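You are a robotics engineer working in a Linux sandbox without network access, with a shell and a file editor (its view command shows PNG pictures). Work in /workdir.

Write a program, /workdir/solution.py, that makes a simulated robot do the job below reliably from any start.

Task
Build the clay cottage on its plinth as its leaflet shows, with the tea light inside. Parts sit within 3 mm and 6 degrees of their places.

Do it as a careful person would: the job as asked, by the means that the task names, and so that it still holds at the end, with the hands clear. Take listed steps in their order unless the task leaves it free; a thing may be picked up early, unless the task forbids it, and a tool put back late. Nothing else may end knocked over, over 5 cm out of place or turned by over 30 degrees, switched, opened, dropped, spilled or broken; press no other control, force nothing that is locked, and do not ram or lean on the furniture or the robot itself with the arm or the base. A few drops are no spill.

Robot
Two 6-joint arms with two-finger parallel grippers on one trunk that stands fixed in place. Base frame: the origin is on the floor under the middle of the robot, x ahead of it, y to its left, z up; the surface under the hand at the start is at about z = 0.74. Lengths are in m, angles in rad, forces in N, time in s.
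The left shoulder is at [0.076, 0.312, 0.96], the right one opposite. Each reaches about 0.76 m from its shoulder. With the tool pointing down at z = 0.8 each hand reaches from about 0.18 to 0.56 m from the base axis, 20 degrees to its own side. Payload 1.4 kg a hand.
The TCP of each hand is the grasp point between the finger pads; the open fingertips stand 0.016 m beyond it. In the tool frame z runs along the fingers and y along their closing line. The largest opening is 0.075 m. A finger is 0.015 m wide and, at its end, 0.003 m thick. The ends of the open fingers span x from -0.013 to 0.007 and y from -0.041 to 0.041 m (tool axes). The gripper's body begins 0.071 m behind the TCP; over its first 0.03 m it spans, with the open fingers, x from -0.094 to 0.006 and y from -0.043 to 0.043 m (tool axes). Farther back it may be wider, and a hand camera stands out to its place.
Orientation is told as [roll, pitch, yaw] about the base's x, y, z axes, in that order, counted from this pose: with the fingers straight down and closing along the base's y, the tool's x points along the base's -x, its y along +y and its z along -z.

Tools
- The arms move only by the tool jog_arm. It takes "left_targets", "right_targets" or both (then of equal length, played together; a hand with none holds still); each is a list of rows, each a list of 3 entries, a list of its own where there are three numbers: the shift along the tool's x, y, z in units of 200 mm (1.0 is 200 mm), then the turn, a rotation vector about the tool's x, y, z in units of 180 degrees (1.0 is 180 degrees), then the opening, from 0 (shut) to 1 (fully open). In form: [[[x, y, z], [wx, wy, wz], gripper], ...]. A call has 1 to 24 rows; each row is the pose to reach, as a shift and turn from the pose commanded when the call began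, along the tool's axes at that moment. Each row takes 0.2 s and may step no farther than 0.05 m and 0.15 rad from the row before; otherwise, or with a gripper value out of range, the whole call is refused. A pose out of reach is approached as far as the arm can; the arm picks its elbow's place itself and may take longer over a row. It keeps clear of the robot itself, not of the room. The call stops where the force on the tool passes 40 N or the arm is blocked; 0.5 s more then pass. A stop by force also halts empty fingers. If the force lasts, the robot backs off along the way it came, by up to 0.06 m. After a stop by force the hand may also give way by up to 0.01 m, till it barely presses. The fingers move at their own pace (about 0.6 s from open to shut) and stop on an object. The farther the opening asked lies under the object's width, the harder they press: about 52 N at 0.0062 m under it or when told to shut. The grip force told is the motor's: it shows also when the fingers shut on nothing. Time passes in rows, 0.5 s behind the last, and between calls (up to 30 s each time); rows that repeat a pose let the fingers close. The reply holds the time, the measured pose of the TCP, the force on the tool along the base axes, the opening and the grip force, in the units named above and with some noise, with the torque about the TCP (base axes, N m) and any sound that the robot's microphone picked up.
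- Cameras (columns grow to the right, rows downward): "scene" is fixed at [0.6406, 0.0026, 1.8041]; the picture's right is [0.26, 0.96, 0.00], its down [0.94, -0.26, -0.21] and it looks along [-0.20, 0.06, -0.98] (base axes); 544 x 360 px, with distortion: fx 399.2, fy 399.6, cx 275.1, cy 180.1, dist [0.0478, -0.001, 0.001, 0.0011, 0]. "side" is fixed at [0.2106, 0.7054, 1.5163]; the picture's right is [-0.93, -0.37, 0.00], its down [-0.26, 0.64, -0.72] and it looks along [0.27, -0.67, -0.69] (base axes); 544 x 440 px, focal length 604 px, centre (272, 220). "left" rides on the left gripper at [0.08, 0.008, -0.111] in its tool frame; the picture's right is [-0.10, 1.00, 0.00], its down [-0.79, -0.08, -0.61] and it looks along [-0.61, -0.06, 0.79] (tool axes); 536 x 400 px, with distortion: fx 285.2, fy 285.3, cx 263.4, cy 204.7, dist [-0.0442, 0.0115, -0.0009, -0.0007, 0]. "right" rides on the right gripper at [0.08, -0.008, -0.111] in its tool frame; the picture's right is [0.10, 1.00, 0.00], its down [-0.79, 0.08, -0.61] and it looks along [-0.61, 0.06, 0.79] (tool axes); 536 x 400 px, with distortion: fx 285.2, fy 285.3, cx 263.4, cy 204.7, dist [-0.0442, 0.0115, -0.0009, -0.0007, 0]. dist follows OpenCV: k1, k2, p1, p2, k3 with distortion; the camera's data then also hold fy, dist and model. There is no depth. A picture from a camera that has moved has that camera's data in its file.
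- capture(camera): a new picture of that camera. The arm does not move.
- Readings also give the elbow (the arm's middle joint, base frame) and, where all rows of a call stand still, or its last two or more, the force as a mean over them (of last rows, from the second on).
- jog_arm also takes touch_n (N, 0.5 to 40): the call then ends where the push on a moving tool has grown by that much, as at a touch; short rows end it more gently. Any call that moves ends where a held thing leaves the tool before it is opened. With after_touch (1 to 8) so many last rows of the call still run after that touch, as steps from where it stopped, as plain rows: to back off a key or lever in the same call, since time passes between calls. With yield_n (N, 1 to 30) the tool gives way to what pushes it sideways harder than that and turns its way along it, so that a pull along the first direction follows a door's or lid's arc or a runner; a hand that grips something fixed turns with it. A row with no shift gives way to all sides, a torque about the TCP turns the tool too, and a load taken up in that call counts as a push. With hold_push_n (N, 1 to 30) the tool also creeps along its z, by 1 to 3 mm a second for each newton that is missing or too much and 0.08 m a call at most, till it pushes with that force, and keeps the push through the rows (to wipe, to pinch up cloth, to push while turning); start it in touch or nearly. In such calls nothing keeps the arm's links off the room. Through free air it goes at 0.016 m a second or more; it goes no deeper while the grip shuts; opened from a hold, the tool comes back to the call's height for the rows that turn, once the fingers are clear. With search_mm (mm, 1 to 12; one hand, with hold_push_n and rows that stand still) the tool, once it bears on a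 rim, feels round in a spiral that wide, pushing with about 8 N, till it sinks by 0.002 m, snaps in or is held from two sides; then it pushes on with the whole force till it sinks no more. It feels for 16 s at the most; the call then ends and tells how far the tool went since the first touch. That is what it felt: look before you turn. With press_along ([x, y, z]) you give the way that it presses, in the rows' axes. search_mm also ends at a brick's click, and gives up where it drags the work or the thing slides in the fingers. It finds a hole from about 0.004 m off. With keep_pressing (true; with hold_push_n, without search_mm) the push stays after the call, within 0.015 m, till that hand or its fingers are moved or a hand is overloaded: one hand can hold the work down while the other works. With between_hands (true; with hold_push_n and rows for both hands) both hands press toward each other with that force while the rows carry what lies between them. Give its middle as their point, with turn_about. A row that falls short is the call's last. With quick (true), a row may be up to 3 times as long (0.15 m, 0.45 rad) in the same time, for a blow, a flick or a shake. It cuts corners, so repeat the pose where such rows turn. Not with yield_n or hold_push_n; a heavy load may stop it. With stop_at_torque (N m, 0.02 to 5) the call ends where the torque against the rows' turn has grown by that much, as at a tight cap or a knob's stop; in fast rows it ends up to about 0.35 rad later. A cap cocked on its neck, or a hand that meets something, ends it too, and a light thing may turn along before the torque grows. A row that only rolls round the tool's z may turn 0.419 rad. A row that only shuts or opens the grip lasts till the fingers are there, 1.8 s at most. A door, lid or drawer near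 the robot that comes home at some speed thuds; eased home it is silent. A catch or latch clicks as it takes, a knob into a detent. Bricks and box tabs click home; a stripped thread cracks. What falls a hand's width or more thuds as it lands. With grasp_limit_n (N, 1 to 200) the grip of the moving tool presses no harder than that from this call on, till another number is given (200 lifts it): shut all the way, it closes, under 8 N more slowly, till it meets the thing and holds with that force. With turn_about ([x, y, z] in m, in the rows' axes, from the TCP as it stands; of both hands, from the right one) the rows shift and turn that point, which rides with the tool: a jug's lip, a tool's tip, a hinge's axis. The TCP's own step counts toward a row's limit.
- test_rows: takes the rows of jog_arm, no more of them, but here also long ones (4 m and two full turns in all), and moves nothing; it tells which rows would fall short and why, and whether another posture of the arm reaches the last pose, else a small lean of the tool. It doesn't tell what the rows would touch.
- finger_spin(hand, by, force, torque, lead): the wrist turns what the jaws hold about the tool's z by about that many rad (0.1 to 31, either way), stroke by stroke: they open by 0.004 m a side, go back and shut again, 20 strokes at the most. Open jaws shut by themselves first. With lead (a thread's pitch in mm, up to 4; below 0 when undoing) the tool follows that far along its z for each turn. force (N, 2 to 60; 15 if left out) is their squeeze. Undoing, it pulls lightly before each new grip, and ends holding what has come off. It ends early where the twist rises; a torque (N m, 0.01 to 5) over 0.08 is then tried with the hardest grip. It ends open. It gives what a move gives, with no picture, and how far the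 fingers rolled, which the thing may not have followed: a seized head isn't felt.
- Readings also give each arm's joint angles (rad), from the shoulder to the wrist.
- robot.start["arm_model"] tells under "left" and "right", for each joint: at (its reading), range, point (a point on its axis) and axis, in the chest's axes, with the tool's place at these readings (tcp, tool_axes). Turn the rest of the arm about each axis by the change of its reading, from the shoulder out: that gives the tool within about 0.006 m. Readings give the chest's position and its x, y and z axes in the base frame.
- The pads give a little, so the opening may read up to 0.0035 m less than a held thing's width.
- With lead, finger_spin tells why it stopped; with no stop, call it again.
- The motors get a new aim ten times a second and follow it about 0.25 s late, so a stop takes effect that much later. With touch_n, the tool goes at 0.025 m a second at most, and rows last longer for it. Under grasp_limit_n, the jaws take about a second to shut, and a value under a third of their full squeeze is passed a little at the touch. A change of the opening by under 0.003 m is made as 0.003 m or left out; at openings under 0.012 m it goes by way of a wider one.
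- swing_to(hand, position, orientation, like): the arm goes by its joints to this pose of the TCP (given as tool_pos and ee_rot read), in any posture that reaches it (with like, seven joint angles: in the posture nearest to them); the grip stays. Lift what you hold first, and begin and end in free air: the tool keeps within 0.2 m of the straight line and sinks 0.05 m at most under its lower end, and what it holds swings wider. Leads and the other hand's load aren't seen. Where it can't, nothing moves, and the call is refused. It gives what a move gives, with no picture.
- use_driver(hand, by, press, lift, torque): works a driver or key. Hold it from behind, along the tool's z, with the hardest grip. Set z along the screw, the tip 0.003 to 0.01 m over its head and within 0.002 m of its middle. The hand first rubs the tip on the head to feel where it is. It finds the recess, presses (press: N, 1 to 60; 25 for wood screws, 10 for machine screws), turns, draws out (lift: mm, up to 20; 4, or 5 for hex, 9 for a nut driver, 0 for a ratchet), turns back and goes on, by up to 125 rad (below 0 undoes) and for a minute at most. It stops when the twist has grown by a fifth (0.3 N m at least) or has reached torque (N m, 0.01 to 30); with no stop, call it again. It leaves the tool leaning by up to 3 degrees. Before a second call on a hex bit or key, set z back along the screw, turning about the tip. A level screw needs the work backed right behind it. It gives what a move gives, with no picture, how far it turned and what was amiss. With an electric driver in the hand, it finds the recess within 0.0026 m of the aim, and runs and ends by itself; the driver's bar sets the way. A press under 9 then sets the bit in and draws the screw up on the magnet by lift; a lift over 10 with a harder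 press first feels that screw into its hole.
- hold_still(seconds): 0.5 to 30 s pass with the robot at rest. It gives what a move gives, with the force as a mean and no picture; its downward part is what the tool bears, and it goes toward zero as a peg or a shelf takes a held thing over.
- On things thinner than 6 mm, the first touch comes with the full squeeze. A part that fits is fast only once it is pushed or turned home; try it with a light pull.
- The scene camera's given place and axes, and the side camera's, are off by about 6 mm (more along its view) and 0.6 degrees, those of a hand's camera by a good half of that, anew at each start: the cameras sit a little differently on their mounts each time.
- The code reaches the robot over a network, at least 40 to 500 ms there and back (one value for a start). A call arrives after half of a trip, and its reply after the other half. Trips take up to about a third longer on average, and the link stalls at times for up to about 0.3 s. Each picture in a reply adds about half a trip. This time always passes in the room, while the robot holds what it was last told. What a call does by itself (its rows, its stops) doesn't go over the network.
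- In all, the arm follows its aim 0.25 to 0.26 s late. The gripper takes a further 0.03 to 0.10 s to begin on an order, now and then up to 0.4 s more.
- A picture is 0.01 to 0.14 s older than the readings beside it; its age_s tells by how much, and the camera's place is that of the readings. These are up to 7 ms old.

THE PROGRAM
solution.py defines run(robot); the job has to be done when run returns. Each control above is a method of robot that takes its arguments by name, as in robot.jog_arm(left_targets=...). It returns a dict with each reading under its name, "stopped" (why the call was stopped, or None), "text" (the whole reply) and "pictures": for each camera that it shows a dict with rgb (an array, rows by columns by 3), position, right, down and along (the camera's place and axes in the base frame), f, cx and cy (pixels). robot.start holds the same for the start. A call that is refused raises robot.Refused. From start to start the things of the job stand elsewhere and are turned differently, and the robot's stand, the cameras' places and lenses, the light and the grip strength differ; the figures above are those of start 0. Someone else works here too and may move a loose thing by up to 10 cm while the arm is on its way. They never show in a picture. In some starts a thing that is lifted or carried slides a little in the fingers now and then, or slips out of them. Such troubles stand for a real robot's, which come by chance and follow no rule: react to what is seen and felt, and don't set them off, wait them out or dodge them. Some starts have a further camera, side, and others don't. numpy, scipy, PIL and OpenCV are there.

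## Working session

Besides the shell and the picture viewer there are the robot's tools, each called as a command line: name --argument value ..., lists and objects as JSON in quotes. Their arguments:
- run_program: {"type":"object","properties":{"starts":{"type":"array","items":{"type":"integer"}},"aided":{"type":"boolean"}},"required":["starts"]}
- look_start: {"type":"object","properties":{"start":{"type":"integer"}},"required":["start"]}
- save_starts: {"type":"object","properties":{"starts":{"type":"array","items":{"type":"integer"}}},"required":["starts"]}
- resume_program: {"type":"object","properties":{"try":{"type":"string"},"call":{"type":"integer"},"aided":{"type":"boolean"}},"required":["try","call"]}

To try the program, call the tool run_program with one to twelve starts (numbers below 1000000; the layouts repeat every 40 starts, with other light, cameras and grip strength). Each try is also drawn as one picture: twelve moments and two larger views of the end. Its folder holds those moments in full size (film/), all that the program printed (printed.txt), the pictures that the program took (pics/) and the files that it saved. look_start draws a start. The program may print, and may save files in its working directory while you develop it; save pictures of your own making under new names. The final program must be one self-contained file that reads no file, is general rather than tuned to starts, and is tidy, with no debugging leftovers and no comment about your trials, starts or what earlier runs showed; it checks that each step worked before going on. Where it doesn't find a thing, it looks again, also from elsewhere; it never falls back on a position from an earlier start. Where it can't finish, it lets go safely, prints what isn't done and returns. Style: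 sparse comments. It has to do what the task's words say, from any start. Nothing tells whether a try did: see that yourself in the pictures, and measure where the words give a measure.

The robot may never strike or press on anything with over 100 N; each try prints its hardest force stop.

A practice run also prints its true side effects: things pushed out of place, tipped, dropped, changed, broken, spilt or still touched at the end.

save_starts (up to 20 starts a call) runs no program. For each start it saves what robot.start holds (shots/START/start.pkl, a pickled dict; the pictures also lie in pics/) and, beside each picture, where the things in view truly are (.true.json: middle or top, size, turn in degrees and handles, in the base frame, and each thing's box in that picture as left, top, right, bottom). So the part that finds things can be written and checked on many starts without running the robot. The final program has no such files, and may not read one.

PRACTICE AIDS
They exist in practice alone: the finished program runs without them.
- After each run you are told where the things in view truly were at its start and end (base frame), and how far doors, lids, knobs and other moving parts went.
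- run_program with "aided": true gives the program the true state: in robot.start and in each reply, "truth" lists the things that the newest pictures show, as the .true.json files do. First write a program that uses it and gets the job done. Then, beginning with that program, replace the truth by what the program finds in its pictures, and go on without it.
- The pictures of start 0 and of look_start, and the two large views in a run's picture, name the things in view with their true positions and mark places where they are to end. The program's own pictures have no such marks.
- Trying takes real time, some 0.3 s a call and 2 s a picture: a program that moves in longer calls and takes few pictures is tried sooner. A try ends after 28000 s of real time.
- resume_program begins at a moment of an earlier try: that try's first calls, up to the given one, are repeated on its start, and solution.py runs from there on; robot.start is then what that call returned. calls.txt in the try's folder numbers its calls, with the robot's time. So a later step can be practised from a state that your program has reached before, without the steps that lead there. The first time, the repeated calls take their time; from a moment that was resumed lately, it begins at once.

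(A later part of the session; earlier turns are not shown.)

```bash
cd /workdir; wc -l src/*.py; cat src/e_view.py
```

```text
   172 src/a_base.py
   263 src/b_geo.py
   135 src/c_kit.py
   172 src/d_world.py
   406 src/e_view.py
   179 src/f_scene.py
   266 src/g_hand.py
   217 src/h_plan.py
   684 src/i_job.py
  2494 total


# ---------------------------------------------------------------- seeing

# Per material: log(red / green) and log(blue / green) against white, and log brightness against the table top.
PALETTE = np.array([(-0.03, 0.04, -2.5, -0.5), (-0.09, -0.22, -0.3, 0.9), (0, 0, -0.1, 1.2), (0.11, -0.2, -0.2, 1.0),
                    (0.55, -0.22, -0.6, 0.9), (-0.5, 0.4, -1.2, 0.6), (0.3, -0.26, -1.2, 0.3), (-0.36, -0.29, -1.4, 0.2),
                    (-0.2, -0.6, -0.7, 0.8), (0.03, -0.04, -0.7, 0.6), (0.22, -0.55, -0.3, 1.0), (-0.01, -0.06, -0.4, 1.2), (-0.17, -0.04, -0.7, 0.4)])


class Match:
    """How well a body's model agrees with a picture."""

    def __init__(self, edges=0, worth=0.0, fit=0.0, pixels=0, fill=0.0):
        self.edges, self.worth, self.fit, self.pixels, self.fill = edges, worth, fit, pixels, fill

    @property
    def good(self):
        return self.edges >= 12 and self.fit > 0.55 and (self.fill > 0.4 or self.pixels < 30)

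    @property
    def absent(self):
        return self.edges >= 40 and self.pixels > 150 and self.fit + self.fill / 2 < 0.85 and not self.good


def support(found):
    """The length of edges that agree, beyond what chance would give."""
    return sum(match.worth * (match.fit - 0.35) for match in found.values() if match.good)


class Trace:
    """A body's edge samples in a picture. Twists are motions of the body along the camera's axes."""

    def __init__(self, view, body):
        self.view, self.body, self.twist, self.fit = view, body, np.zeros(6), 0.0
        i, self.normal, *self.sides, self.worth = view.outline(body)
        to_camera = inv(view.camera.T)
        self.X = app(to_camera @ body.T, body.model.points[i])
        self.uv = view.lens.pixel(self.X)
        self.D = adjoint(to_camera) @ (body.jacobian() - view.camera.jacobian())
        self.prior = self.D @ body.filter.P @ self.D.T
        J = self.motion(self.X)
        self.doubt = np.percentile(np.sqrt(((J @ self.prior) * J).sum(1).clip(0)), 90) if len(i) else 0
        self.reach = np.ceil(np.clip(3 * self.doubt + 1.5, 3, 45))

    def edges(self):
        offset, weight = self.view.crossings(self.uv, self.normal, self.reach, *self.sides)
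        if self.body not in self.view.screens:
            weight = weight * ~self.view.lens.pick(self.view.hidden, self.uv[:, None] + offset[..., None] * self.normal[:, None])
        return offset, weight

    def motion(self, X):
        """How far, in pixels, a twist moves the samples along their normals."""
        along = self.normal * self.view.lens.f
        g = np.c_[along / X[:, 2:], -(along * X[:, :2]).sum(1) / X[:, 2] ** 2]
        return np.c_[g, np.cross(X, g)]

    def expected(self):
        return ((self.view.lens.pixel(app(exp(self.twist), self.X)) - self.uv) * self.normal).sum(1)

    def votes(self, shifts, width):
        step = 1 + len(self.uv) // 200
        offset, weight, normal, worth = (values[::step] for values in (*self.edges, self.normal, self.worth))
        return (weight * np.exp(-0.5 * ((offset - (shifts @ normal.T)[..., None]) / width) ** 2)).max(2) @ worth * step

    def equations(self, width, expected=None):
        """The information and the pull of the edges that lie about where they are expected."""
        (offset, weight), now = self.edges, self.expected()
        odds = weight * np.exp(-0.5 * ((offset - (now if expected is None else expected)[:, None]) / width) ** 2)
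        odds /= odds.sum(1, keepdims=True) + 0.08
        trust, J = odds.sum(1), self.motion(app(exp(self.twist), self.X))
        weighted = J.T * (trust * self.worth / (0.8 * width) ** 2)
        return weighted @ J, weighted @ ((odds * offset).sum(1) / trust.clip(1e-9) - now + J @ self.twist)

    def softened(self, width, expected=None, coarse=False):
        """The same, allowing for the model's own errors."""
        information, pull = self.equations(width, expected)
        about = adjoint(pose(self.X.mean(0)))
        floor = about @ np.diag(np.square(spread(0.08, 0.08) * (1 + 3 * self.X[:, 2].mean()) * (4 if coarse else 1))) @ about.T
        soften = np.linalg.inv(np.eye(6) + information @ floor) / (6 if coarse else 1)
        return soften @ information, soften @ pull

    def judge(self, tolerance):
        offset, weight = self.edges
        self.fit = ((weight > 0.15) & (np.abs(offset - self.expected()[:, None]) < tolerance)).any(1) @ self.worth / self.worth.sum()
        if self.twist @ np.linalg.solve(self.prior + 1e-12 * np.eye(6), self.twist) > 45:
            self.fit = min(self.fit, 0.3)


class View:
    """One picture, and the bodies that are expected in it."""

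    def __init__(self, camera, picture, bodies, screens):
        self.camera, self.bodies, self.screens = camera, bodies, screens
        self.lens = Lens(picture)
        self.image = picture['rgb'].astype(np.float32)
        self.grid = np.stack(np.meshgrid(np.arange(self.lens.w), np.arange(self.lens.h)), -1).astype(np.float32)
        self.flat = cv2.GaussianBlur(self.lens.sample(self.image, self.grid), (0, 0), 0.7)
        self.found, self.shown, self.drawn = collections.defaultdict(Match), [], []
        self.refresh()
        self.balance()

    def refresh(self):
        """Draws the bodies anew if any of them has moved."""
        shown, to_camera = [b for b in self.bodies + self.screens if b.known], inv(self.camera.T)
        drawn = [to_camera @ b.T for b in shown]
        if shown == self.shown and np.allclose(drawn, self.drawn, atol=1e-6):
            return
        self.shown, self.drawn = shown, drawn
        self.near, self.item, self.face = draw(self.lens, [(b.model, T) for b, T in zip(self.shown, self.drawn)])
        self.farthest = cv2.erode(self.near, np.ones((3, 3)))
        self.mat = np.full(self.item.shape, -1, np.int8)
        self.shade = np.ones(self.item.shape, np.float32)
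        self.areas = np.bincount(self.item.ravel() + 1, minlength=len(shown) + 1)[1:]
        for k in np.flatnonzero(self.areas):
            body, here = shown[k], self.item == k
            self.mat[here] = body.model.mats[self.face[here]]
            self.shade[here] = self.shading(body)[self.face[here]]
        self.hidden = cv2.dilate(np.uint8(self.mat == DARK), np.ones((7, 7))) > 0

    @staticmethod
    def shading(body):
        return (0.7 + 0.3 * body.model.normals @ body.T[2, :3]) * np.where(body.model.sunk, 0.6, 1)

    def ground(self, uv, height):
        rays = self.lens.ray(uv) @ self.camera.T[:3, :3].T
        eye = self.camera.T[:3, 3]
        return eye + rays * ((height - eye[2]) / np.minimum(rays[..., 2:], -1e-6))

    @staticmethod
    def tones(rgb):
        level = np.log(rgb.clip(0) + 8)
        return np.stack([level[..., 0] - level[..., 1], level[..., 2] - level[..., 1], level.max(-1)], -1)

    def balance(self):
        """Takes the exposure from the bare table top, and the colour cast too, which stays about the same for a camera."""
        x, y, _ = np.moveaxis(self.ground(self.grid[::4, ::4], TABLE), -1, 0)
        bare = (self.item[::4, ::4] < 0) & (x > 0.2) & (x < 0.8) & (np.abs(y) < 0.42)
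        tones, earlier = self.tones(self.flat[::4, ::4][bare]), self.camera.cloths
        if earlier:
            usual = np.median(earlier, 0)
        else:
            few = tones[::1 + len(tones) // 400]
            usual = few[np.argmax(np.exp(-0.5 * (norm((few[:, None] - few) * (1, 1, 0.15)) / 0.03) ** 2).sum(1) * (np.abs(few[:, 2] - 4.9) < 0.7))]
        cloth, leeway = usual, np.array([0.025, 0.025, 1])
        for width in 0.05, 0.04, 0.04, 0.04:
            weight = np.exp(-0.5 * (norm(tones[:, :2] - cloth[:2]) / width) ** 2) * (np.abs(tones[:, 2] - cloth[2]) < 0.5)
            cloth = usual + (weight @ (tones - usual) / (weight.sum() + 20)).clip(-leeway, leeway)
        earlier.append(cloth)
        self.neutral = np.float32(cloth - (*PALETTE[CLOTH, :2], 0))

    def balanced(self, rgb):
        """Tones without the cast, which itself fades in the highlights."""
        return self.tones(rgb) - self.neutral * (1 - ((rgb[..., 1:2] - 200) / 55).clip(0, 1) * np.float32((0.8, 0.8, 0)))

    def likeness(self, rgb, mat, lenient=1.0):
        """From 0 to 1, how much colours look like a material, be it pale with light or deep in shade."""
        tone, proto = self.balanced(rgb), np.float32(PALETTE[mat])
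        hue, size = proto[..., :2], norm(proto[..., :2])
        depth = ((tone[..., :2] * hue).sum(-1) / (size ** 2 + 1e-6)).clip(0.65, 1.6)
        miss = norm(tone[..., :2] - depth[..., None] * hue) / (0.04 + 0.13 * size)
        stray = (tone[..., 2] - tone[..., 2].clip(proto[..., 2], proto[..., 3])) / 0.2
        glare = ((rgb.min(-1) - 225) / 20).clip(0, 1) * (size < 0.1) * (proto[..., 3] > 1)
        return np.maximum(np.exp(-0.5 * (miss ** 2 + (stray / lenient ** 2) ** 2) / lenient ** 2), glare)

    def outline(self, body):
        """The body's edge samples that should show, with the side on which its face lies and what lies beyond."""
        k = self.shown.index(body)
        model, T, lens = body.model, self.drawn[k], self.lens
        X = app(T, model.points)
        facing = -((model.normals @ T[:3, :3].T)[model.sides] * X[:, None]).sum(2) / norm(X)[:, None]
        front, sunk = facing > 0, model.sunk[model.sides]
        edge_on = ((np.abs(facing) < 0.17) & ~sunk).any(1)
        uv = lens.pixel(X)
        along = lens.pixel(X + model.spacing * model.tangents @ T[:3, :3].T) - uv
        length = norm(along).clip(1e-9)
        normal = np.c_[along[:, 1], -along[:, 0]] / length[:, None] * np.where(front[:, :1], 1, -1)
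        face = np.where(front[:, 0], model.sides[:, 0], model.sides[:, 1])
        ok = ((front[:, 0] != front[:, 1]) | (front.all(1) & model.sharp)) & ~(edge_on & sunk.any(1))
        ok &= lens.inside(uv, 5) & (X[:, 2] > 0.02) & (length > 0.25 * model.spacing * lens.f[0] / X[:, 2].clip(0.02))
        ok &= lens.pick(self.farthest, uv) < 1 / (X[:, 2] * 0.985).clip(0.01)
        ok &= lens.pick(self.mat, uv + 1.6 * normal) == model.mats[face]
        beyond = lens.pick(self.mat, uv - 1.6 * normal)
        if body in self.screens:
            ok &= (beyond != DARK) & (model.points[:, 2] > -0.05) & (uv[:, 1] < 0.71 * lens.h)
        else:
            ok &= ~lens.pick(self.hidden, uv)
        contrast = np.log(self.shading(body)[face] / lens.pick(self.shade, uv - 1.6 * normal))
        crease = beyond == model.mats[face]
        ok &= ~crease | (np.abs(contrast) > 0.2) & ~edge_on
        i = np.flatnonzero(ok)
        return i, normal[i], model.mats[face[i]], beyond[i], contrast[i], np.minimum(length[i] / 6, 1) * np.where(crease[i], 0.6, 1)

    def crossings(self, uv, normal, reach, mat, beyond, contrast):
        """Along each normal: the offsets of the likeliest edges in the picture, and their weights."""
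        steps = np.arange(-reach - 2.5, reach + 2.6, 0.5)
        lines = uv[:, None] + steps[:, None] * normal[:, None]
        profile = np.mean([self.lens.sample(self.image, lines + w * normal[:, None, ::-1] * (1, -1)) for w in (-1.2, 0, 1.2)], 0)
        slope = gaussian_filter1d(profile, 1.3, axis=1, order=1) * 2
        strength = norm(slope)
        peak = np.zeros_like(strength)
        peak[:, 4:-4] = strength[:, 4:-4] * (strength[:, 4:-4] > strength[:, 3:-5]) * (strength[:, 4:-4] >= strength[:, 5:-3])
        j = np.argsort(-peak, 1)[:, :3 + int(reach) // 5].clip(4, len(steps) - 5)
        row = np.arange(len(uv))[:, None]
        a, b, c = strength[row, j - 1], strength[row, j], strength[row, j + 1]
        offset = steps[j] + 0.25 * ((a - c) / np.minimum(a - 2 * b + c, -1e-6)).clip(-2, 2)
        inner, outer = (self.likeness(profile[row, j + o], mat[:, None], 1.7) for o in (4, -4))
        polarity = slope[row, j].sum(2) * np.sign(contrast)[:, None] > 0
        darker = profile[row, j + np.where(contrast > 0, -4, 4)[:, None]].max(2) < 0.6 * profile[row, j + np.where(contrast > 0, 4, -4)[:, None]].max(2)
        crease = polarity * np.maximum(inner, outer) * np.maximum(np.minimum(inner, outer), 0.7 * darker)
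        border = inner * (1.05 - outer / (outer + inner + 1e-3) * 1.6).clip(0.1, 1)
        weight = np.where((mat == beyond)[:, None], crease, border) * ((peak[row, j] - 3) / 8).clip(0, 1)
        return offset, weight

    def align(self, traces, coarse=False):
        """Draws the models onto the picture's edges together. The filter is told of those that agree, which are returned."""
        filter, starts, widths = self.camera.filter, [None] * len(traces), [max(trace.doubt, 0.8) for trace in traces]
        if coarse:
            reach = max(trace.reach for trace in traces)
            shifts, width = np.array(list(itertools.product(np.linspace(-reach, reach, 21), repeat=2))), max(reach / 8, 1.5)
            shift = shifts[np.argmax(sum(trace.votes(shifts, width) for trace in traces) * np.exp(-0.1 * (norm(shifts) / reach) ** 2))]
            starts, widths = [trace.normal @ shift for trace in traces], [1.5 * width] * len(traces)
        D = np.concatenate([trace.D for trace in traces])
        prior, finest = D @ filter.P @ D.T, 1.0 if coarse else 0.7
        for widths in np.geomspace(widths, finest, 9):
            informations, pulls = zip(*map(Trace.softened, traces, widths, starts))
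            twists = prior @ np.linalg.solve(np.eye(len(D)) + block_diag(*informations) @ prior, np.concatenate(pulls))
            for trace, twist in zip(traces, twists.reshape(-1, 6)):
                trace.twist = twist
            starts = [None] * len(traces)
        for trace in traces:
            trace.judge(1.6 if coarse else 1.1)
        agreeing = [trace for trace in traces if trace.fit > (0.4 if coarse else 0.55)]
        if agreeing:
            informations, pulls = zip(*[trace.softened(finest, None, coarse) for trace in agreeing])
            filter.update(np.concatenate([trace.D for trace in agreeing]), block_diag(*informations), np.concatenate(pulls))
        return agreeing

    def fill(self, body):
        """How many pixels the body should cover, and the share of them that have its colours."""
        here = cv2.erode(np.uint8(self.item == self.shown.index(body)), np.ones((3, 3))) > 0
        rows, columns = np.nonzero(here & (~self.hidden | (body in self.screens)) & (self.shade > 0.5))
        if not len(rows):
            return 0, 0.0
        few = np.s_[rows[::1 + len(rows) // 800], columns[::1 + len(rows) // 800]]
        return len(rows), np.mean(self.likeness(self.flat[few], self.mat[few], 1.5) > 0.25)

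    def match(self, bodies):
        """Fits bodies to the picture: coarsely, one group after another, while their places are in doubt, then all at once."""
        before, rounds, drawn, lost = self.camera.filter.state(), collections.Counter(), set(), []
        while True:
            self.refresh()
            traces = [Trace(self, body) for body in bodies if body not in [trace.body for trace in lost] and self.pixels(body)]
            traces = [trace for trace in traces if len(trace.uv) >= 12]
            groups = collections.defaultdict(list)
            for trace in traces:
                if trace.reach > 7 and rounds[trace.body] < 2:
                    groups[trace.body.root].append(trace)
            if not groups:
                break
            group = max(groups.values(), key=lambda group: sum(trace.worth.sum() for trace in group))
            rounds.update(trace.body for trace in group)
            agreeing = self.align(group, coarse=True)
            drawn.update(trace.body for trace in agreeing)
            lost += [] if agreeing else group
        if traces:
            self.align(traces)
        found = {trace.body: Match(len(trace.uv), trace.worth.sum(), trace.fit, *self.fill(trace.body)) for trace in traces + lost}
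        misled = [body for body in drawn if body in found and not found[body].good]
        if misled:
            self.camera.filter.restore(before)
            found.update(self.match([body for body in bodies if body not in misled]))
        return found

    def explain(self, bodies, suspects, enough=0.8):
        """Fits bodies, and tries for each suspect that fits poorly the changes that are given for it, each with the proof that it needs."""
        filter = self.camera.filter
        before = filter.state()
        best, after = self.match(bodies), filter.state()
        for group, changes in suspects:
            kept, bar = before, 0
            for proof, change in changes:
                matches = [best[body] for body in group if body in best]
                worth = sum(match.worth for match in matches)
                if sum(match.edges for match in matches) < 20 or sum(match.worth * match.fit for match in matches) > enough * worth:
                    break
                filter.restore(before)
                change()
                changed, found = filter.state(), self.match(bodies)
                needed = proof * max(0.12 * worth, 6)
                if support(found) - needed > support(best) - bar:
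                    best, after, kept, bar = found, filter.state(), changed, needed
            before = kept
        filter.restore(after)
        self.found.update(best)

    def pixels(self, body):
        return self.areas[self.shown.index(body)] if body in self.shown else 0

    def cloth(self):
        red, blue, _ = np.moveaxis(self.balanced(self.flat), -1, 0)
        return (self.likeness(self.flat, CLOTH, 1.3) > 0.3) & (red < -0.11) & (red < blue - 0.06)

    def table_top(self):
        """The outline of the table, as far as the picture shows it."""
        _, labels, stats, _ = cv2.connectedComponentsWithStats(cv2.morphologyEx(np.uint8(self.cloth()), cv2.MORPH_OPEN, np.ones((3, 3))))
        areas = stats[1:, cv2.CC_STAT_AREA]
        rows, columns = np.nonzero(np.isin(labels, 1 + np.flatnonzero(areas > 0.08 * areas.max())))
        points = self.ground(np.c_[columns, rows], TABLE)[:, :2]
        points = points[norm(points) < 1.3]
        return points[ConvexHull(points).vertices]

    def over(self, outline):
        """The pixels in which the inside of an outline on the table would show."""
        equations = ConvexHull(outline).equations
        coarse = (self.ground(self.grid[::2, ::2], TABLE)[..., :2] @ equations[:, :2].T + equations[:, 2]).max(-1) < 0
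        return cv2.resize(np.uint8(coarse), None, fx=2, fy=2, interpolation=cv2.INTER_NEAREST)[:self.lens.h, :self.lens.w] > 0

    def search(self, group, attitudes, unseen, floor):
        """Tries a group of models in each attitude on each patch of its main colour. Returns the best score and pose."""
        model = group[0][0]
        main, pad = model.mats[0], 300
        mats = {mat for member, _ in group for mat in member.mats}
        like = {mat: self.likeness(self.flat, mat, 1.15 if mat == main else 1.6) for mat in mats}
        patches = cv2.morphologyEx(np.uint8((like[main] > 0.4) & ~unseen), cv2.MORPH_CLOSE, np.ones((3, 3)))
        level = np.log(self.flat.max(-1) + 8)
        like['sunk'] = ((cv2.dilate(level, np.ones((7, 7))) - level) / 0.5).clip(0, 1)
        like['around'] = 0.4 * like[main] + 0.5 * (1 - self.likeness(self.flat, CLOTH, 2)) * (self.item < 0)
        like = {key: np.pad(np.float32(np.where(unseen, 0.3, image)), pad, constant_values=0.3) for key, image in like.items()}
        _, _, stats, centres = cv2.connectedComponentsWithStats(patches)
        to_camera, best = inv(self.camera.T), (0.0, None)
        for (_, _, width, height, area), centre in zip(stats[1:], centres[1:]):
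            ground = floor(self.ground(centre, TABLE + 0.015))
            size = model.radius * self.lens.f[0] / app(to_camera, self.ground(centre, ground))[2]
            if not max(0.2 * size ** 2, 12) < area < 12 * size ** 2:
                continue
            reach = int(min(0.5 * size + 0.5 * max(max(width, height) - 2 * size, 0) + 3, 90))
            for R in attitudes:
                verts = model.verts @ R.T
                lift = ground - verts[:, 2].min()
                middle = pose(R=R) @ pose(model.middle * (1, 1, 0))
                middle[2, 3] = verts[:, 2].mean()
                T = pose(self.ground(centre, lift + middle[2, 3]) - middle[:3, 3], R)
                score, shift = self.correlate([(m, to_camera @ T @ local) for m, local in group], like, pad, reach)
                if score > best[0]:
                    uv = self.lens.pixel(app(to_camera, T[:3, 3]))
                    best = score, pose(self.ground(uv + shift, T[2, 3]), R)
        return best

    def correlate(self, items, like, pad, reach):
        """The best shift of a drawing on the maps of likeness, and its score."""
        _, item, face = draw(self.lens, items)
        x, y, w, h = cv2.boundingRect(np.uint8(item >= 0))
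        if np.sum(item >= 0) < 40:
            return 0.0, None
        rim = int(np.clip(0.06 * max(w, h), 4, 12))
        item, face = (np.pad(image[y:y + h, x:x + w], rim, constant_values=-1) for image in (item, face))
        mat, sunk = np.full(item.shape, -1), np.zeros(item.shape, bool)
        for k, (model, _) in enumerate(items):
            mat[item == k], sunk[item == k] = model.mats[face[item == k]], model.sunk[face[item == k]]
        masks = {'sunk': sunk, **{key: (mat == key) & ~sunk for key in np.unique(mat[mat >= 0])}}
        window = np.s_[y + pad - rim - reach:y + pad + h + rim + reach, x + pad - rim - reach:x + pad + w + rim + reach]

        def mean(key, mask):
            return cv2.matchTemplate(like[key][window], np.float32(mask), cv2.TM_CCORR) / max(mask.sum(), 1)

        weights = {key: np.sqrt(mask.sum()) * (0.4 if key == 'sunk' else 1) for key, mask in masks.items() if mask.sum() > 16}
        score = sum(weight * mean(key, masks[key]) for key, weight in weights.items()) / max(sum(weights.values()), 1)
        inner, outer = (cv2.dilate(np.uint8(item >= 0), np.ones((2 * r + 1,) * 2)) for r in (1, rim))
        _, top, _, at = cv2.minMaxLoc(np.float32(score - mean('around', outer - inner)))
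        return top, np.array(at) - reach

    def blobs(self, unseen, width):
        """Patches on the table of at least that width: their outlines, and the shares of white and of dark in them."""
        size = 2 * int(width / 2 * self.lens.f[0] / (self.camera.T[2, 3] - TABLE)) + 1
        other = np.uint8(~self.cloth() & ~unseen)
        other = cv2.morphologyEx(other, cv2.MORPH_CLOSE, np.ones((3, 3)))
        count, labels = cv2.connectedComponents(cv2.morphologyEx(other, cv2.MORPH_OPEN, cv2.getStructuringElement(cv2.MORPH_ELLIPSE, (size, size))))
        for k in range(1, count):
            rows, columns = np.nonzero(labels == k)
            points = np.float32(self.ground(np.c_[columns, rows], TABLE)[:, :2] / MM)
            outline = cv2.approxPolyDP(cv2.convexHull(points), 3, True)[:, 0]
            if len(outline) > 2:
                yield outline, *(np.mean(self.likeness(self.flat[rows, columns], mat, 1.5) > 0.4) for mat in (WHITE, DARK))

    def leaflets(self, unseen):
        """Wedges for the leaflets, which lean back from a foot that faces the robot."""
        cloth = self.cloth()
        for outline, white, _ in self.blobs(unseen, 0.07):
            if white < 0.45 or cv2.contourArea(outline) < 6000:
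                continue
            sides = np.roll(outline, -1, 0) - outline
            k = np.argmax(-sides[:, 1] * (sides[:, 1] / norm(sides)) ** 4)
            T = spot(*outline[k], TABLE / MM, np.arctan2(sides[k, 0], -sides[k, 1]) / DEG)
            x, y, _ = app(inv(T), np.c_[outline * MM, np.full(len(outline), TABLE)]).T / MM
            ends = np.array([y[x < 60].min(), y[x < 60].max()])
            beyond = self.lens.pixel(app(inv(self.camera.T) @ T, np.array([(10, ends[0] - 25, 0), (10, ends[1] + 25, 0)]) * MM))
            hidden = ~(self.lens.inside(beyond, 0) & self.lens.pick(cloth, beyond))
            ends += np.array([-1, 1]) * (10 + hidden * max(420 - np.ptp(ends), 0))
            yield Block(Model().plate([(0, 0), (200, 0), (146, 265), (140, 265)], np.ptp(ends), WHITE).done(100, 25), T @ spot(0, ends.mean(), 0))

    def clutter(self, unseen, width):
        """Blocks for whatever else stands on the table; dark and white things are taken for tall ones."""
        return [Block(Model().prism(outline, 0, 75 if max(white, dark) > 0.4 else 35, CLOTH).done(100, 20), pose((0, 0, TABLE)))
                for outline, white, dark in self.blobs(unseen, width)]
```

```bash
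cd /workdir; cat src/f_scene.py; sed -n 1,200p src/i_job.py
```

```text
# ---------------------------------------------------------------- the table

STILL, NUDGED, SHOVED = spread(0.03, 0.03), spread(2, 2.5), spread(7, 9)
ON_BOARD, ON_PLINTH = spread((0.8, 0.5, 0.3), (1, 0.4, 0.7)), spread((0.35, 0.35, 0.2), (0.6, 0.3, 0.5))
PLANTED, IN_FINGERS = spread(0.25, 3), spread((0.12, 0.05, 0.12), (0.08, 0.15, 0.08))
ALONG_RIDGE = spread((0.3, 1, 0.1), 0.3)
PUSHED, SLIPPED = spread((0.8, 0.2, 0.8), (0.5, 3, 0.5)), spread((4, 0.5, 5), (1, 12, 1))


def camera_pose(picture):
    u, _, v = np.linalg.svd(np.c_[picture['right'], picture['down'], picture['along']])
    return pose(picture['position'], u @ v)


class World:
    """The things on the table, the hands and the cameras."""

    def __init__(self, robot):
        self.robot, self.filter = robot, Filter()
        self.rng = np.random.default_rng(0)
        self.things = {name: Frame(self.filter, name, MODELS[name.rstrip(' 12')]) for name in ['plinth', *STORE, *PARTS]}
        self.plinth = self.things['plinth']
        for board, slots in STORE.items():
            for name, local in slots.items():
                self[name].put(self[board], local, ON_BOARD)
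        self.hands = [Hand(self, side) for side in SIGN]
        self.overhead = Frame(self.filter, 'scene')
        self.top, self.leaflets, self.clutter, self.doubted = None, [], [], set()

    def __getitem__(self, name):
        return self.things[name]

    def other(self, hand):
        return self.hands[hand is self.hands[0]]

    def bodies(self):
        return [body for body in (*self.things.values(), *self.leaflets, *self.clutter, Block(TRUNK, np.eye(4))) if body.known]

    def crowd(self, ignore=(), extra=()):
        return Crowd([body for body in (*self.bodies(), *extra) if body not in ignore])

    def view(self, hand=None):
        camera = hand.camera if hand else self.overhead
        picture = self.robot.capture(camera=camera.name)['pictures'][camera.name]
        screens = [Block(STAND, np.eye(4))]
        for h in self.hands:
            if h is hand:
                h.tool.read(solve_joints(h.s, camera_pose(picture) @ inv(camera_mount(h.s))))
            screens += [h.body] if h is hand else h.shape()
        return View(camera, picture, [*self.things.values(), *self.leaflets], screens)

    def socket(self, part):
        """The pose that the nearest place on its board or on the plinth gives a part."""
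        places = PLACES[part.kind] if part.parent is self.plinth else [STORE[part.parent.name][part.name]]
        if part.kind == 'chimney' and part.parent is self['ridge'].parent is self.plinth:
            places = [self['ridge'].local @ ON_RIDGE]
        gaps = [inv(part.local) @ place @ S for place in places for S in symmetry(part.kind)]
        gap = min(gaps, key=lambda gap: norm(log(gap) * (1, 1, 1, 0.03, 0.03, 0.03)))
        return part.local @ gap @ pose(R=rz(-heading(gap) * (part.kind in ROUND)))

    def seat(self, part, tilt=np.eye(4)):
        """Takes a part to stand in its nearest place, within the play that it has there."""
        play = ON_BOARD if part.parent is not self.plinth else PLANTED if part.kind in TREES else ON_PLINTH
        part.put(part.parent, self.socket(part) @ tilt, play)

    def strays(self, thing):
        """The ways in which a thing may have moved, from the likeliest on, each with the proof that it needs."""
        def loosen(sd):
            return functools.partial(thing.loosen, sd)

        def lean(angle):
            return functools.partial(self.seat, thing, spot(0, 0, 4) @ pose(R=rx(angle * DEG)) @ spot(0, 0, -4))

        if isinstance(thing.parent, Tool):
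            return [(0.9, loosen(PUSHED)), (1.3, thing.parent.loosen), (1.8, loosen(SLIPPED))]
        if thing.parent is None:
            upright = np.abs(thing.T[2, :3])
            return [(proof, loosen(sd * np.r_[1.1 - upright, 0.05 + upright / 2])) for proof, sd in [(0.5, NUDGED), (1, SHOVED)]]
        angles = (-5.7, 5.7) if thing.parent is self.plinth else (-8.5, 8.5, -18, 18)
        leans = [(0.7 + 0.6 * (abs(angle) > 10), lean(angle)) for angle in angles if thing.kind in PLATES]
        return [(0.2, lean(0)), *leans, (1.2 if thing.parent is self.plinth else 2, loosen(NUDGED)), (2 if thing.parent is self.plinth else 3, loosen(SHOVED))]

    def look(self, hand=None, focus=()):
        """Takes a picture and fits all that should show in it. Only what is held or in focus may have moved."""
        view, things = self.view(hand), [thing for thing in self.things.values() if thing.known]
        held = [h.held for h in self.hands if h.held]
        for thing in things:
            thing.loosen(IN_FINGERS if thing in held else STILL)
        suspects = []
        if hand:
            far_off = [(1, functools.partial(self.regain, view))] if hand.tool.untried and self.plinth.known else []
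            suspects.append(([thing for thing in things if thing not in held], far_off + [(1, hand.tool.loosen)]))
        for thing in filter({*focus, *held}.__contains__, things):
            suspects.append(([thing] + [part for part in things if part.parent is thing], self.strays(thing)))
        view.explain(things, suspects)
        self.doubted |= {thing for thing, match in view.found.items() if match.edges >= 100 and match.fit < 0.15}
        self.doubted -= {thing for thing, match in view.found.items() if match.good}
        return view

    def missing(self):
        """The things that stand by themselves and aren't where they were."""
        return [thing for thing in self.things.values() if thing.parent is None and (thing in self.doubted or not thing.known)]

    def regain(self, view):
        """Finds the plinth by its colour, wherever it shows, which corrects an arm that is far from where it reads."""
        attitudes = [rz(angle * DEG) @ self.plinth.T[:3, :3] for angle in range(-15, 16, 5)]
        view.refresh()
        score, T = view.search([(self.plinth.model, np.eye(4))], attitudes, view.hidden, lambda point: TABLE)
        if score > 0.3:
            self.plinth.seen_at(T, view.camera, spread((4, 4, 30), (10, 10, 4)))

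    def face(self, view, roof):
        """Tells a roof's eaves from its top by the dormer's blue window. Returns whether that showed."""
        window = np.array([(7.8 - 0.56 * z, y, 15.3 + z) for y in (-3, 0, 3) for z in (-1.5, 0, 1)]) * MM
        for half_turns in 0, 1:
            T = roof.T @ spot(0, 0, 0, 180 * half_turns)
            if np.mean(view.likeness(view.lens.pick(view.flat, view.lens.pixel(app(inv(view.camera.T) @ T, window))), BLUE, 1.5) > 0.4) > 0.5:
                if half_turns:
                    roof.put(None, T, NUDGED * (1, 1, 0.2, 0.1, 0.1, 1))
                    view.match([roof])
                return True
        return False

    def floor(self, point):
        """The height of whatever a loose part would lie on there."""
        for thing in self.things.values():
            if thing.known and thing.name not in PARTS and np.all(np.abs(app(inv(thing.T), point)[:2]) < thing.model.verts.max(0)[:2]):
                return thing.T[2, 3]
        return TABLE

    def unseen(self, view, see_through=()):
        """The pixels that lie off the table, or are taken by what is known."""
        view.refresh()
        taken = np.isin(view.item, [k for k, body in enumerate(view.shown) if body not in see_through])
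        return (cv2.dilate(np.uint8(taken), np.ones((5, 5))) > 0) | (cv2.dilate(np.uint8(view.over(self.top)), np.ones((7, 7))) == 0)

    def survey(self):
        """Starts afresh, and learns from above where the table ends and what stands on it, the large things first."""
        self.leaflets = []
        self.overhead.put(None, camera_pose(self.robot.start['pictures']['scene']), spread((4, 4, 8), 0.45))
        for hand in self.hands:
            hand.tool.forget()
        for thing in self.things.values():
            if thing.parent is None:
                thing.local = None
        view = self.view()
        self.top = view.table_top()
        for name in 'plinth', *STORE:
            self.spot(view, self[name])
        self.leaflets = list(view.leaflets(self.unseen(view)))
        view.bodies += self.leaflets
        self.clutter = view.clutter(self.unseen(view), 0.075)
        view.bodies += self.clutter
        for name in 'tea light', 'roof 1', 'roof 2':
            self.spot(view, self[name])
        self.clutter += view.clutter(self.unseen(view), 0.03)
        return view

    def unclutter(self, thing):
        """Forgets the clutter that has turned out to be this thing."""
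        self.clutter = [block for block in self.clutter if norm((app(block.T, block.model.middle) - thing.T[:3, 3])[:2]) > thing.model.radius]

    def spot(self, view, thing):
        """Searches a picture for a thing that is missing and stands upright."""
        if thing.known:
            return True
        stored = {self[name]: local for name, local in STORE.get(thing.name, {}).items() if self[name].parent is thing}
        group = [(thing.model, np.eye(4))] + [(part.model, local) for part, local in stored.items()]
        attitudes = [rz(angle * DEG) for angle in np.arange(0, 360, 360 if thing.kind in ROUND else 7.5)]
        floors = [self[name] for name in ('plinth', *STORE) if thing.name in PARTS and thing.last_seen is not None]
        score, T = view.search(group, attitudes, self.unseen(view, floors), self.floor)
        if score < 0.42:
            return False
        thing.put(None, T, spread((60, 60, 0.7), (0.15, 0.15, 20)))
        thing.seen_at(T, view.camera, spread((4, 4, 30), (10, 10, 4)))
        view.match([thing, *stored])
        return True


# ---------------------------------------------------------------- the job

PECKS, TRIES = 6, 18
GROUND = Block(None, np.eye(4))
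COVERS = {'tea light': 'roof', 'doorway gable': 'roof', 'window gable': 'roof', 'wall': 'roof', 'roof': 'ridge', 'ridge': 'chimney'}


def landmarks(model, T, below=np.inf):
    points = model.points[model.points[:, 2] < below]
    return app(T, points[::1 + len(points) // 16])


class Job:
    def __init__(self, robot):
        self.world = World(robot)
        self.hands, self.plinth = self.world.hands, self.world.plinth
        self.parts, self.boards = [self.world[name] for name in PARTS], [self.world[name] for name in STORE]
        self.slides, self.attempts, self.troubles = (collections.Counter() for _ in range(3))
        self.dragged = collections.defaultdict(lambda: np.zeros(6))

    def holder(self, part):
        return next((hand for hand in self.hands if hand.held is part), None)

    def riders(self, thing):
        return [part for part in self.parts if part.parent is thing]

    # ------------------------------------------------------------ finding

    def free_hands(self):
        return [hand for hand in self.hands if not hand.held]

    def look_at(self, points, focus, distance=0.24, steepness=50 * DEG, hands=None, **options):
        for _ in range(3):
            hand, T = viewpoint(self.world, hands or self.free_hands(), points, distance, steepness, **options)
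            if hand and (norm(log(inv(hand.T) @ T)) < 1e-6 or hand.travel(T, FULL_OPENING)):
                return self.world.look(hand, focus)
            distance *= 1.15
        raise Trouble('no camera can be brought to see the place')

    def inspect(self, thing):
        """Whether a close look shows the thing where it is thought to be."""
        across, ends_alike = np.zeros(3), thing.kind == 'roof' and thing.parent is None
        for side in -1, 1, -1:
            view = self.look_at(landmarks(thing.model, thing.T), [thing, thing.parent], 0.2 + thing.model.radius / 2, ignore=[thing],
                                across=across, towards=side * ends_alike * thing.T[:3, 0])
            if view.found[thing].absent or view.found[thing].good and (not ends_alike or self.world.face(view, thing)):
                return view.found[thing].good
            across = view.camera.T[:3, 2] * (2, 2, 0) * (not ends_alike)
        return view.found[thing].good

    def views_of_table(self):
        for hand in self.free_hands():
            hand.park()
        yield self.world.look()
        for x, y in itertools.product((0.38, 0.56), (0, 0.22, -0.22)):
            yield self.look_at(np.array([[x, y, TABLE + 0.03]]), [], 0.34, 65 * DEG)

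    def locate(self, thing):
        """Makes sure where a thing is, searching the table if it isn't where it was."""
        if thing.known and self.inspect(thing):
            return
        if thing.parent:
            self.locate(thing.parent)
            if self.inspect(thing):
                return
        thing.lose()
        for view in self.views_of_table():
            if self.world.spot(view, thing) and self.inspect(thing):
                return self.world.unclutter(thing)
            thing.local = None
        raise Trouble(f'the {thing.kind} is nowhere to be seen')

    def get_bearings(self, strict):
        """Finds everything, and lets each arm learn its errors by seeing the plinth from several postures."""
        world = self.world
        for hand in self.hands:
            hand.park()
        world.survey()
        if not self.plinth.known:
            self.locate(self.plinth)
        for hand in self.hands:
            across = np.zeros(3)
            for distance, steepness in (0.32, 65), (0.26, 50), (0.24, 60):
                points = landmarks(self.plinth.model, self.plinth.T)
                view = self.look_at(points, [self.plinth], distance, steepness * DEG, [hand], ignore=[self.plinth], across=across)
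                if not view.found[self.plinth].good or strict and any(view.found[board].absent for board in self.boards):
                    raise Trouble(f'the {hand.side} camera does not see things where they were')
                hand.tool.untried = False
                view.match([hand.body])
                across = view.camera.T[:3, 2] * (2, 2, 0)
            hand.park()
        for thing in world.things.values():
            if thing.parent is None and thing is not self.plinth:
                self.locate(thing)

    # ------------------------------------------------------------ planning

    def places(self, part):
        """The part's free places, each as the thing it rests on and the pose there."""
        if part.kind == 'chimney':
            return [(self.world['ridge'], ON_RIDGE)]
        twins = [other for other in self.parts if other.kind == part.kind and other is not part and other.known]
        return [(self.plinth, place) for place in PLACES[part.kind]
                if all(norm((self.plinth.T @ place - twin.T)[:3, 3]) > 0.012 for twin in twins)]

    def seated(self, part):
        """Whether the part is at one of its places, with something to spare: the less, the harder it is to do better."""
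        if part.parent is not self.plinth:
            return False
        error, middle = inv(self.world.socket(part)) @ part.local, part.model.middle * (0, 0, 1)
        off, covered = (app(error, middle) - middle) / MM, bool(self.covers(part))
        allowed = min(1.9 + 0.2 * self.attempts[part] + 0.3 * covered, 3)
        lengthwise = allowed - 0.7 * (part.kind == 'roof' and not covered)
        return norm(off) < allowed and abs(off[1]) < lengthwise and norm(log(error)[3:]) < 4.5 * DEG

    def covers(self, part):
        """The parts of a later step that rest on this one or shut it in."""
        return [other for other in self.riders(self.plinth) if other.kind == COVERS.get(part.kind)]

    def gables(self):
        return [part for part in self.riders(self.plinth) if 'gable' in part.kind]

    def holds(self, part):
        """A part in the hand has only the grasp that it is in."""
        hand = self.holder(part)
        return (inv(part.local)[None], np.array([hand.width]), np.zeros(1)) if hand else grasps(part.kind)

    def around(self, part):
        """The other bodies, with those that are seated taken as standing just right."""
        return [Block(body.model, self.plinth.T @ self.world.socket(body)) if body in self.parts and self.seated(body) else body
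                for body in self.world.bodies() if body is not part]

    def stand(self, part, T=None, gap=TAKE_GAP, stroke=STROKE):
        return Stand(self.hands, part.kind, part.T if T is None else T, self.around(part), gap, stroke, self.holds(part))

    def takes(self, part):
        if self.holder(part):
            return np.array([[[0 if hand.held is part else np.inf]] for hand in self.hands])
        stand = self.stand(part)
        return stand.costs() + stand.doubts() * (part.parent is None)

    def direct_plan(self, part, noise=0.0):
        takes = self.takes(part)
        plans = [best_plan(self.world, takes, self.stand(part, base.T @ place, LEAVE_GAP, stroke_of(part.kind)), base, noise)
                 for base, place in self.places(part)]
        return min(plans, key=lambda plan: plan.cost)

    def clear_for(self, thing, T, margin, ignore=(), extra=()):
        """Whether a thing would stand on the table at that pose without touching anything."""
        group = [thing, *self.riders(thing)]
        crowd, sides = self.world.crowd([*group, *ignore], extra), ConvexHull(self.world.top).equations
        crowd.floor = 0
        overhang = (app(T, thing.model.verts)[:, :2] @ sides[:, :2].T + sides[:, 2]).max()
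        return overhang < 0.01 and crowd.room([Block(body.model, T @ inv(thing.T) @ body.T) for body in group]) > margin - thing.model.fuzz

    def relay_plan(self, part, reserved=()):
        """A move to a free spot on the table, best one from which the part can be taken to its place."""
        bodies = self.around(part)
        stand = functools.partial(Stand, self.hands, part.kind)
        leaves = np.min([stand(base.T @ place, bodies, LEAVE_GAP, stroke_of(part.kind)).costs().min(2) for base, place in self.places(part)], 0)
        leaves += grasps(part.kind)[2]
        rest = pose((0, 0, TABLE - part.model.verts[:, 2].min()))
        takes, holds = self.takes(part), self.holds(part)
        arriving, leaving = stand(rest, [], TAKE_GAP, holds=holds), stand(rest, [], TAKE_GAP)
        spots = []
        for x, y, yaw in self.world.rng.uniform((0.24, -0.34, -np.pi), (0.6, 0.34, np.pi), (2000, 3)):
            move = pose((x, y, 0), rz(yaw))
            if len(spots) < 200 and self.clear_for(part, move @ rest, 0.016, extra=reserved):
                tight = 2.5 * (not self.clear_for(part, move @ rest, 0.03, extra=reserved))
                there = (takes.min(2) + arriving.costs(move).min(2) + arriving.base_costs).min() + norm(part.T[:2, 3] - (x, y))
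                spots.append((tight + there + min((leaving.costs(move).min(2) + leaves).min(), 2 * HOPELESS), tight, move @ rest))
        best = np.inf, None
        for cost, tight, T in sorted(spots, key=cheapness):
            if cost < best[0]:
                plan = best_plan(self.world, takes, self.stand(part, T), GROUND)
                cost = tight + plan.cost + min((stand(T, bodies, TAKE_GAP).costs().min(2) + leaves).min(), 2 * HOPELESS)
                best = min(best, (cost, plan), key=cheapness)
        if best[0] > 2 * HOPELESS and not (best[1] and (reserved or self.holder(part))):
            raise Trouble(f'no grasp brings the {part.kind} to its place')
        return best[1]

    def rest_plan(self, part):
        """A move that leaves a part safe for later: back in the peg board if it belongs there, else on the table."""
        board, slot = self.world['peg board'], STORE['peg board'].get(part.name)
        if slot is not None:
            target = self.stand(part, board.T @ raised(slot, -0.008 - slot[2, 3]), LEAVE_GAP)
            if (plan := best_plan(self.world, self.takes(part), target, board)).cost < HOPELESS:
                return plan
        return self.relay_plan(part)

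    def effort(self, part):
        """How hard the part is to bring to its place, as a function of how its board or the plinth is moved."""
        source = self.stand(part)
        free = PLACES[part.kind] if part.kind == 'chimney' else [place for _, place in self.places(part)]
        place = free[-part.name.endswith('2')]
        bodies = [self.plinth] + [Block(MODELS[kind], self.plinth.T @ other) for kind, other in finished_before(part.kind) if other is not place]
        target = Stand(self.hands, part.kind, self.plinth.T @ place, bodies, LEAVE_GAP, stroke_of(part.kind))
        takes, leaves = source.costs().min(2), target.costs().min(2)
```

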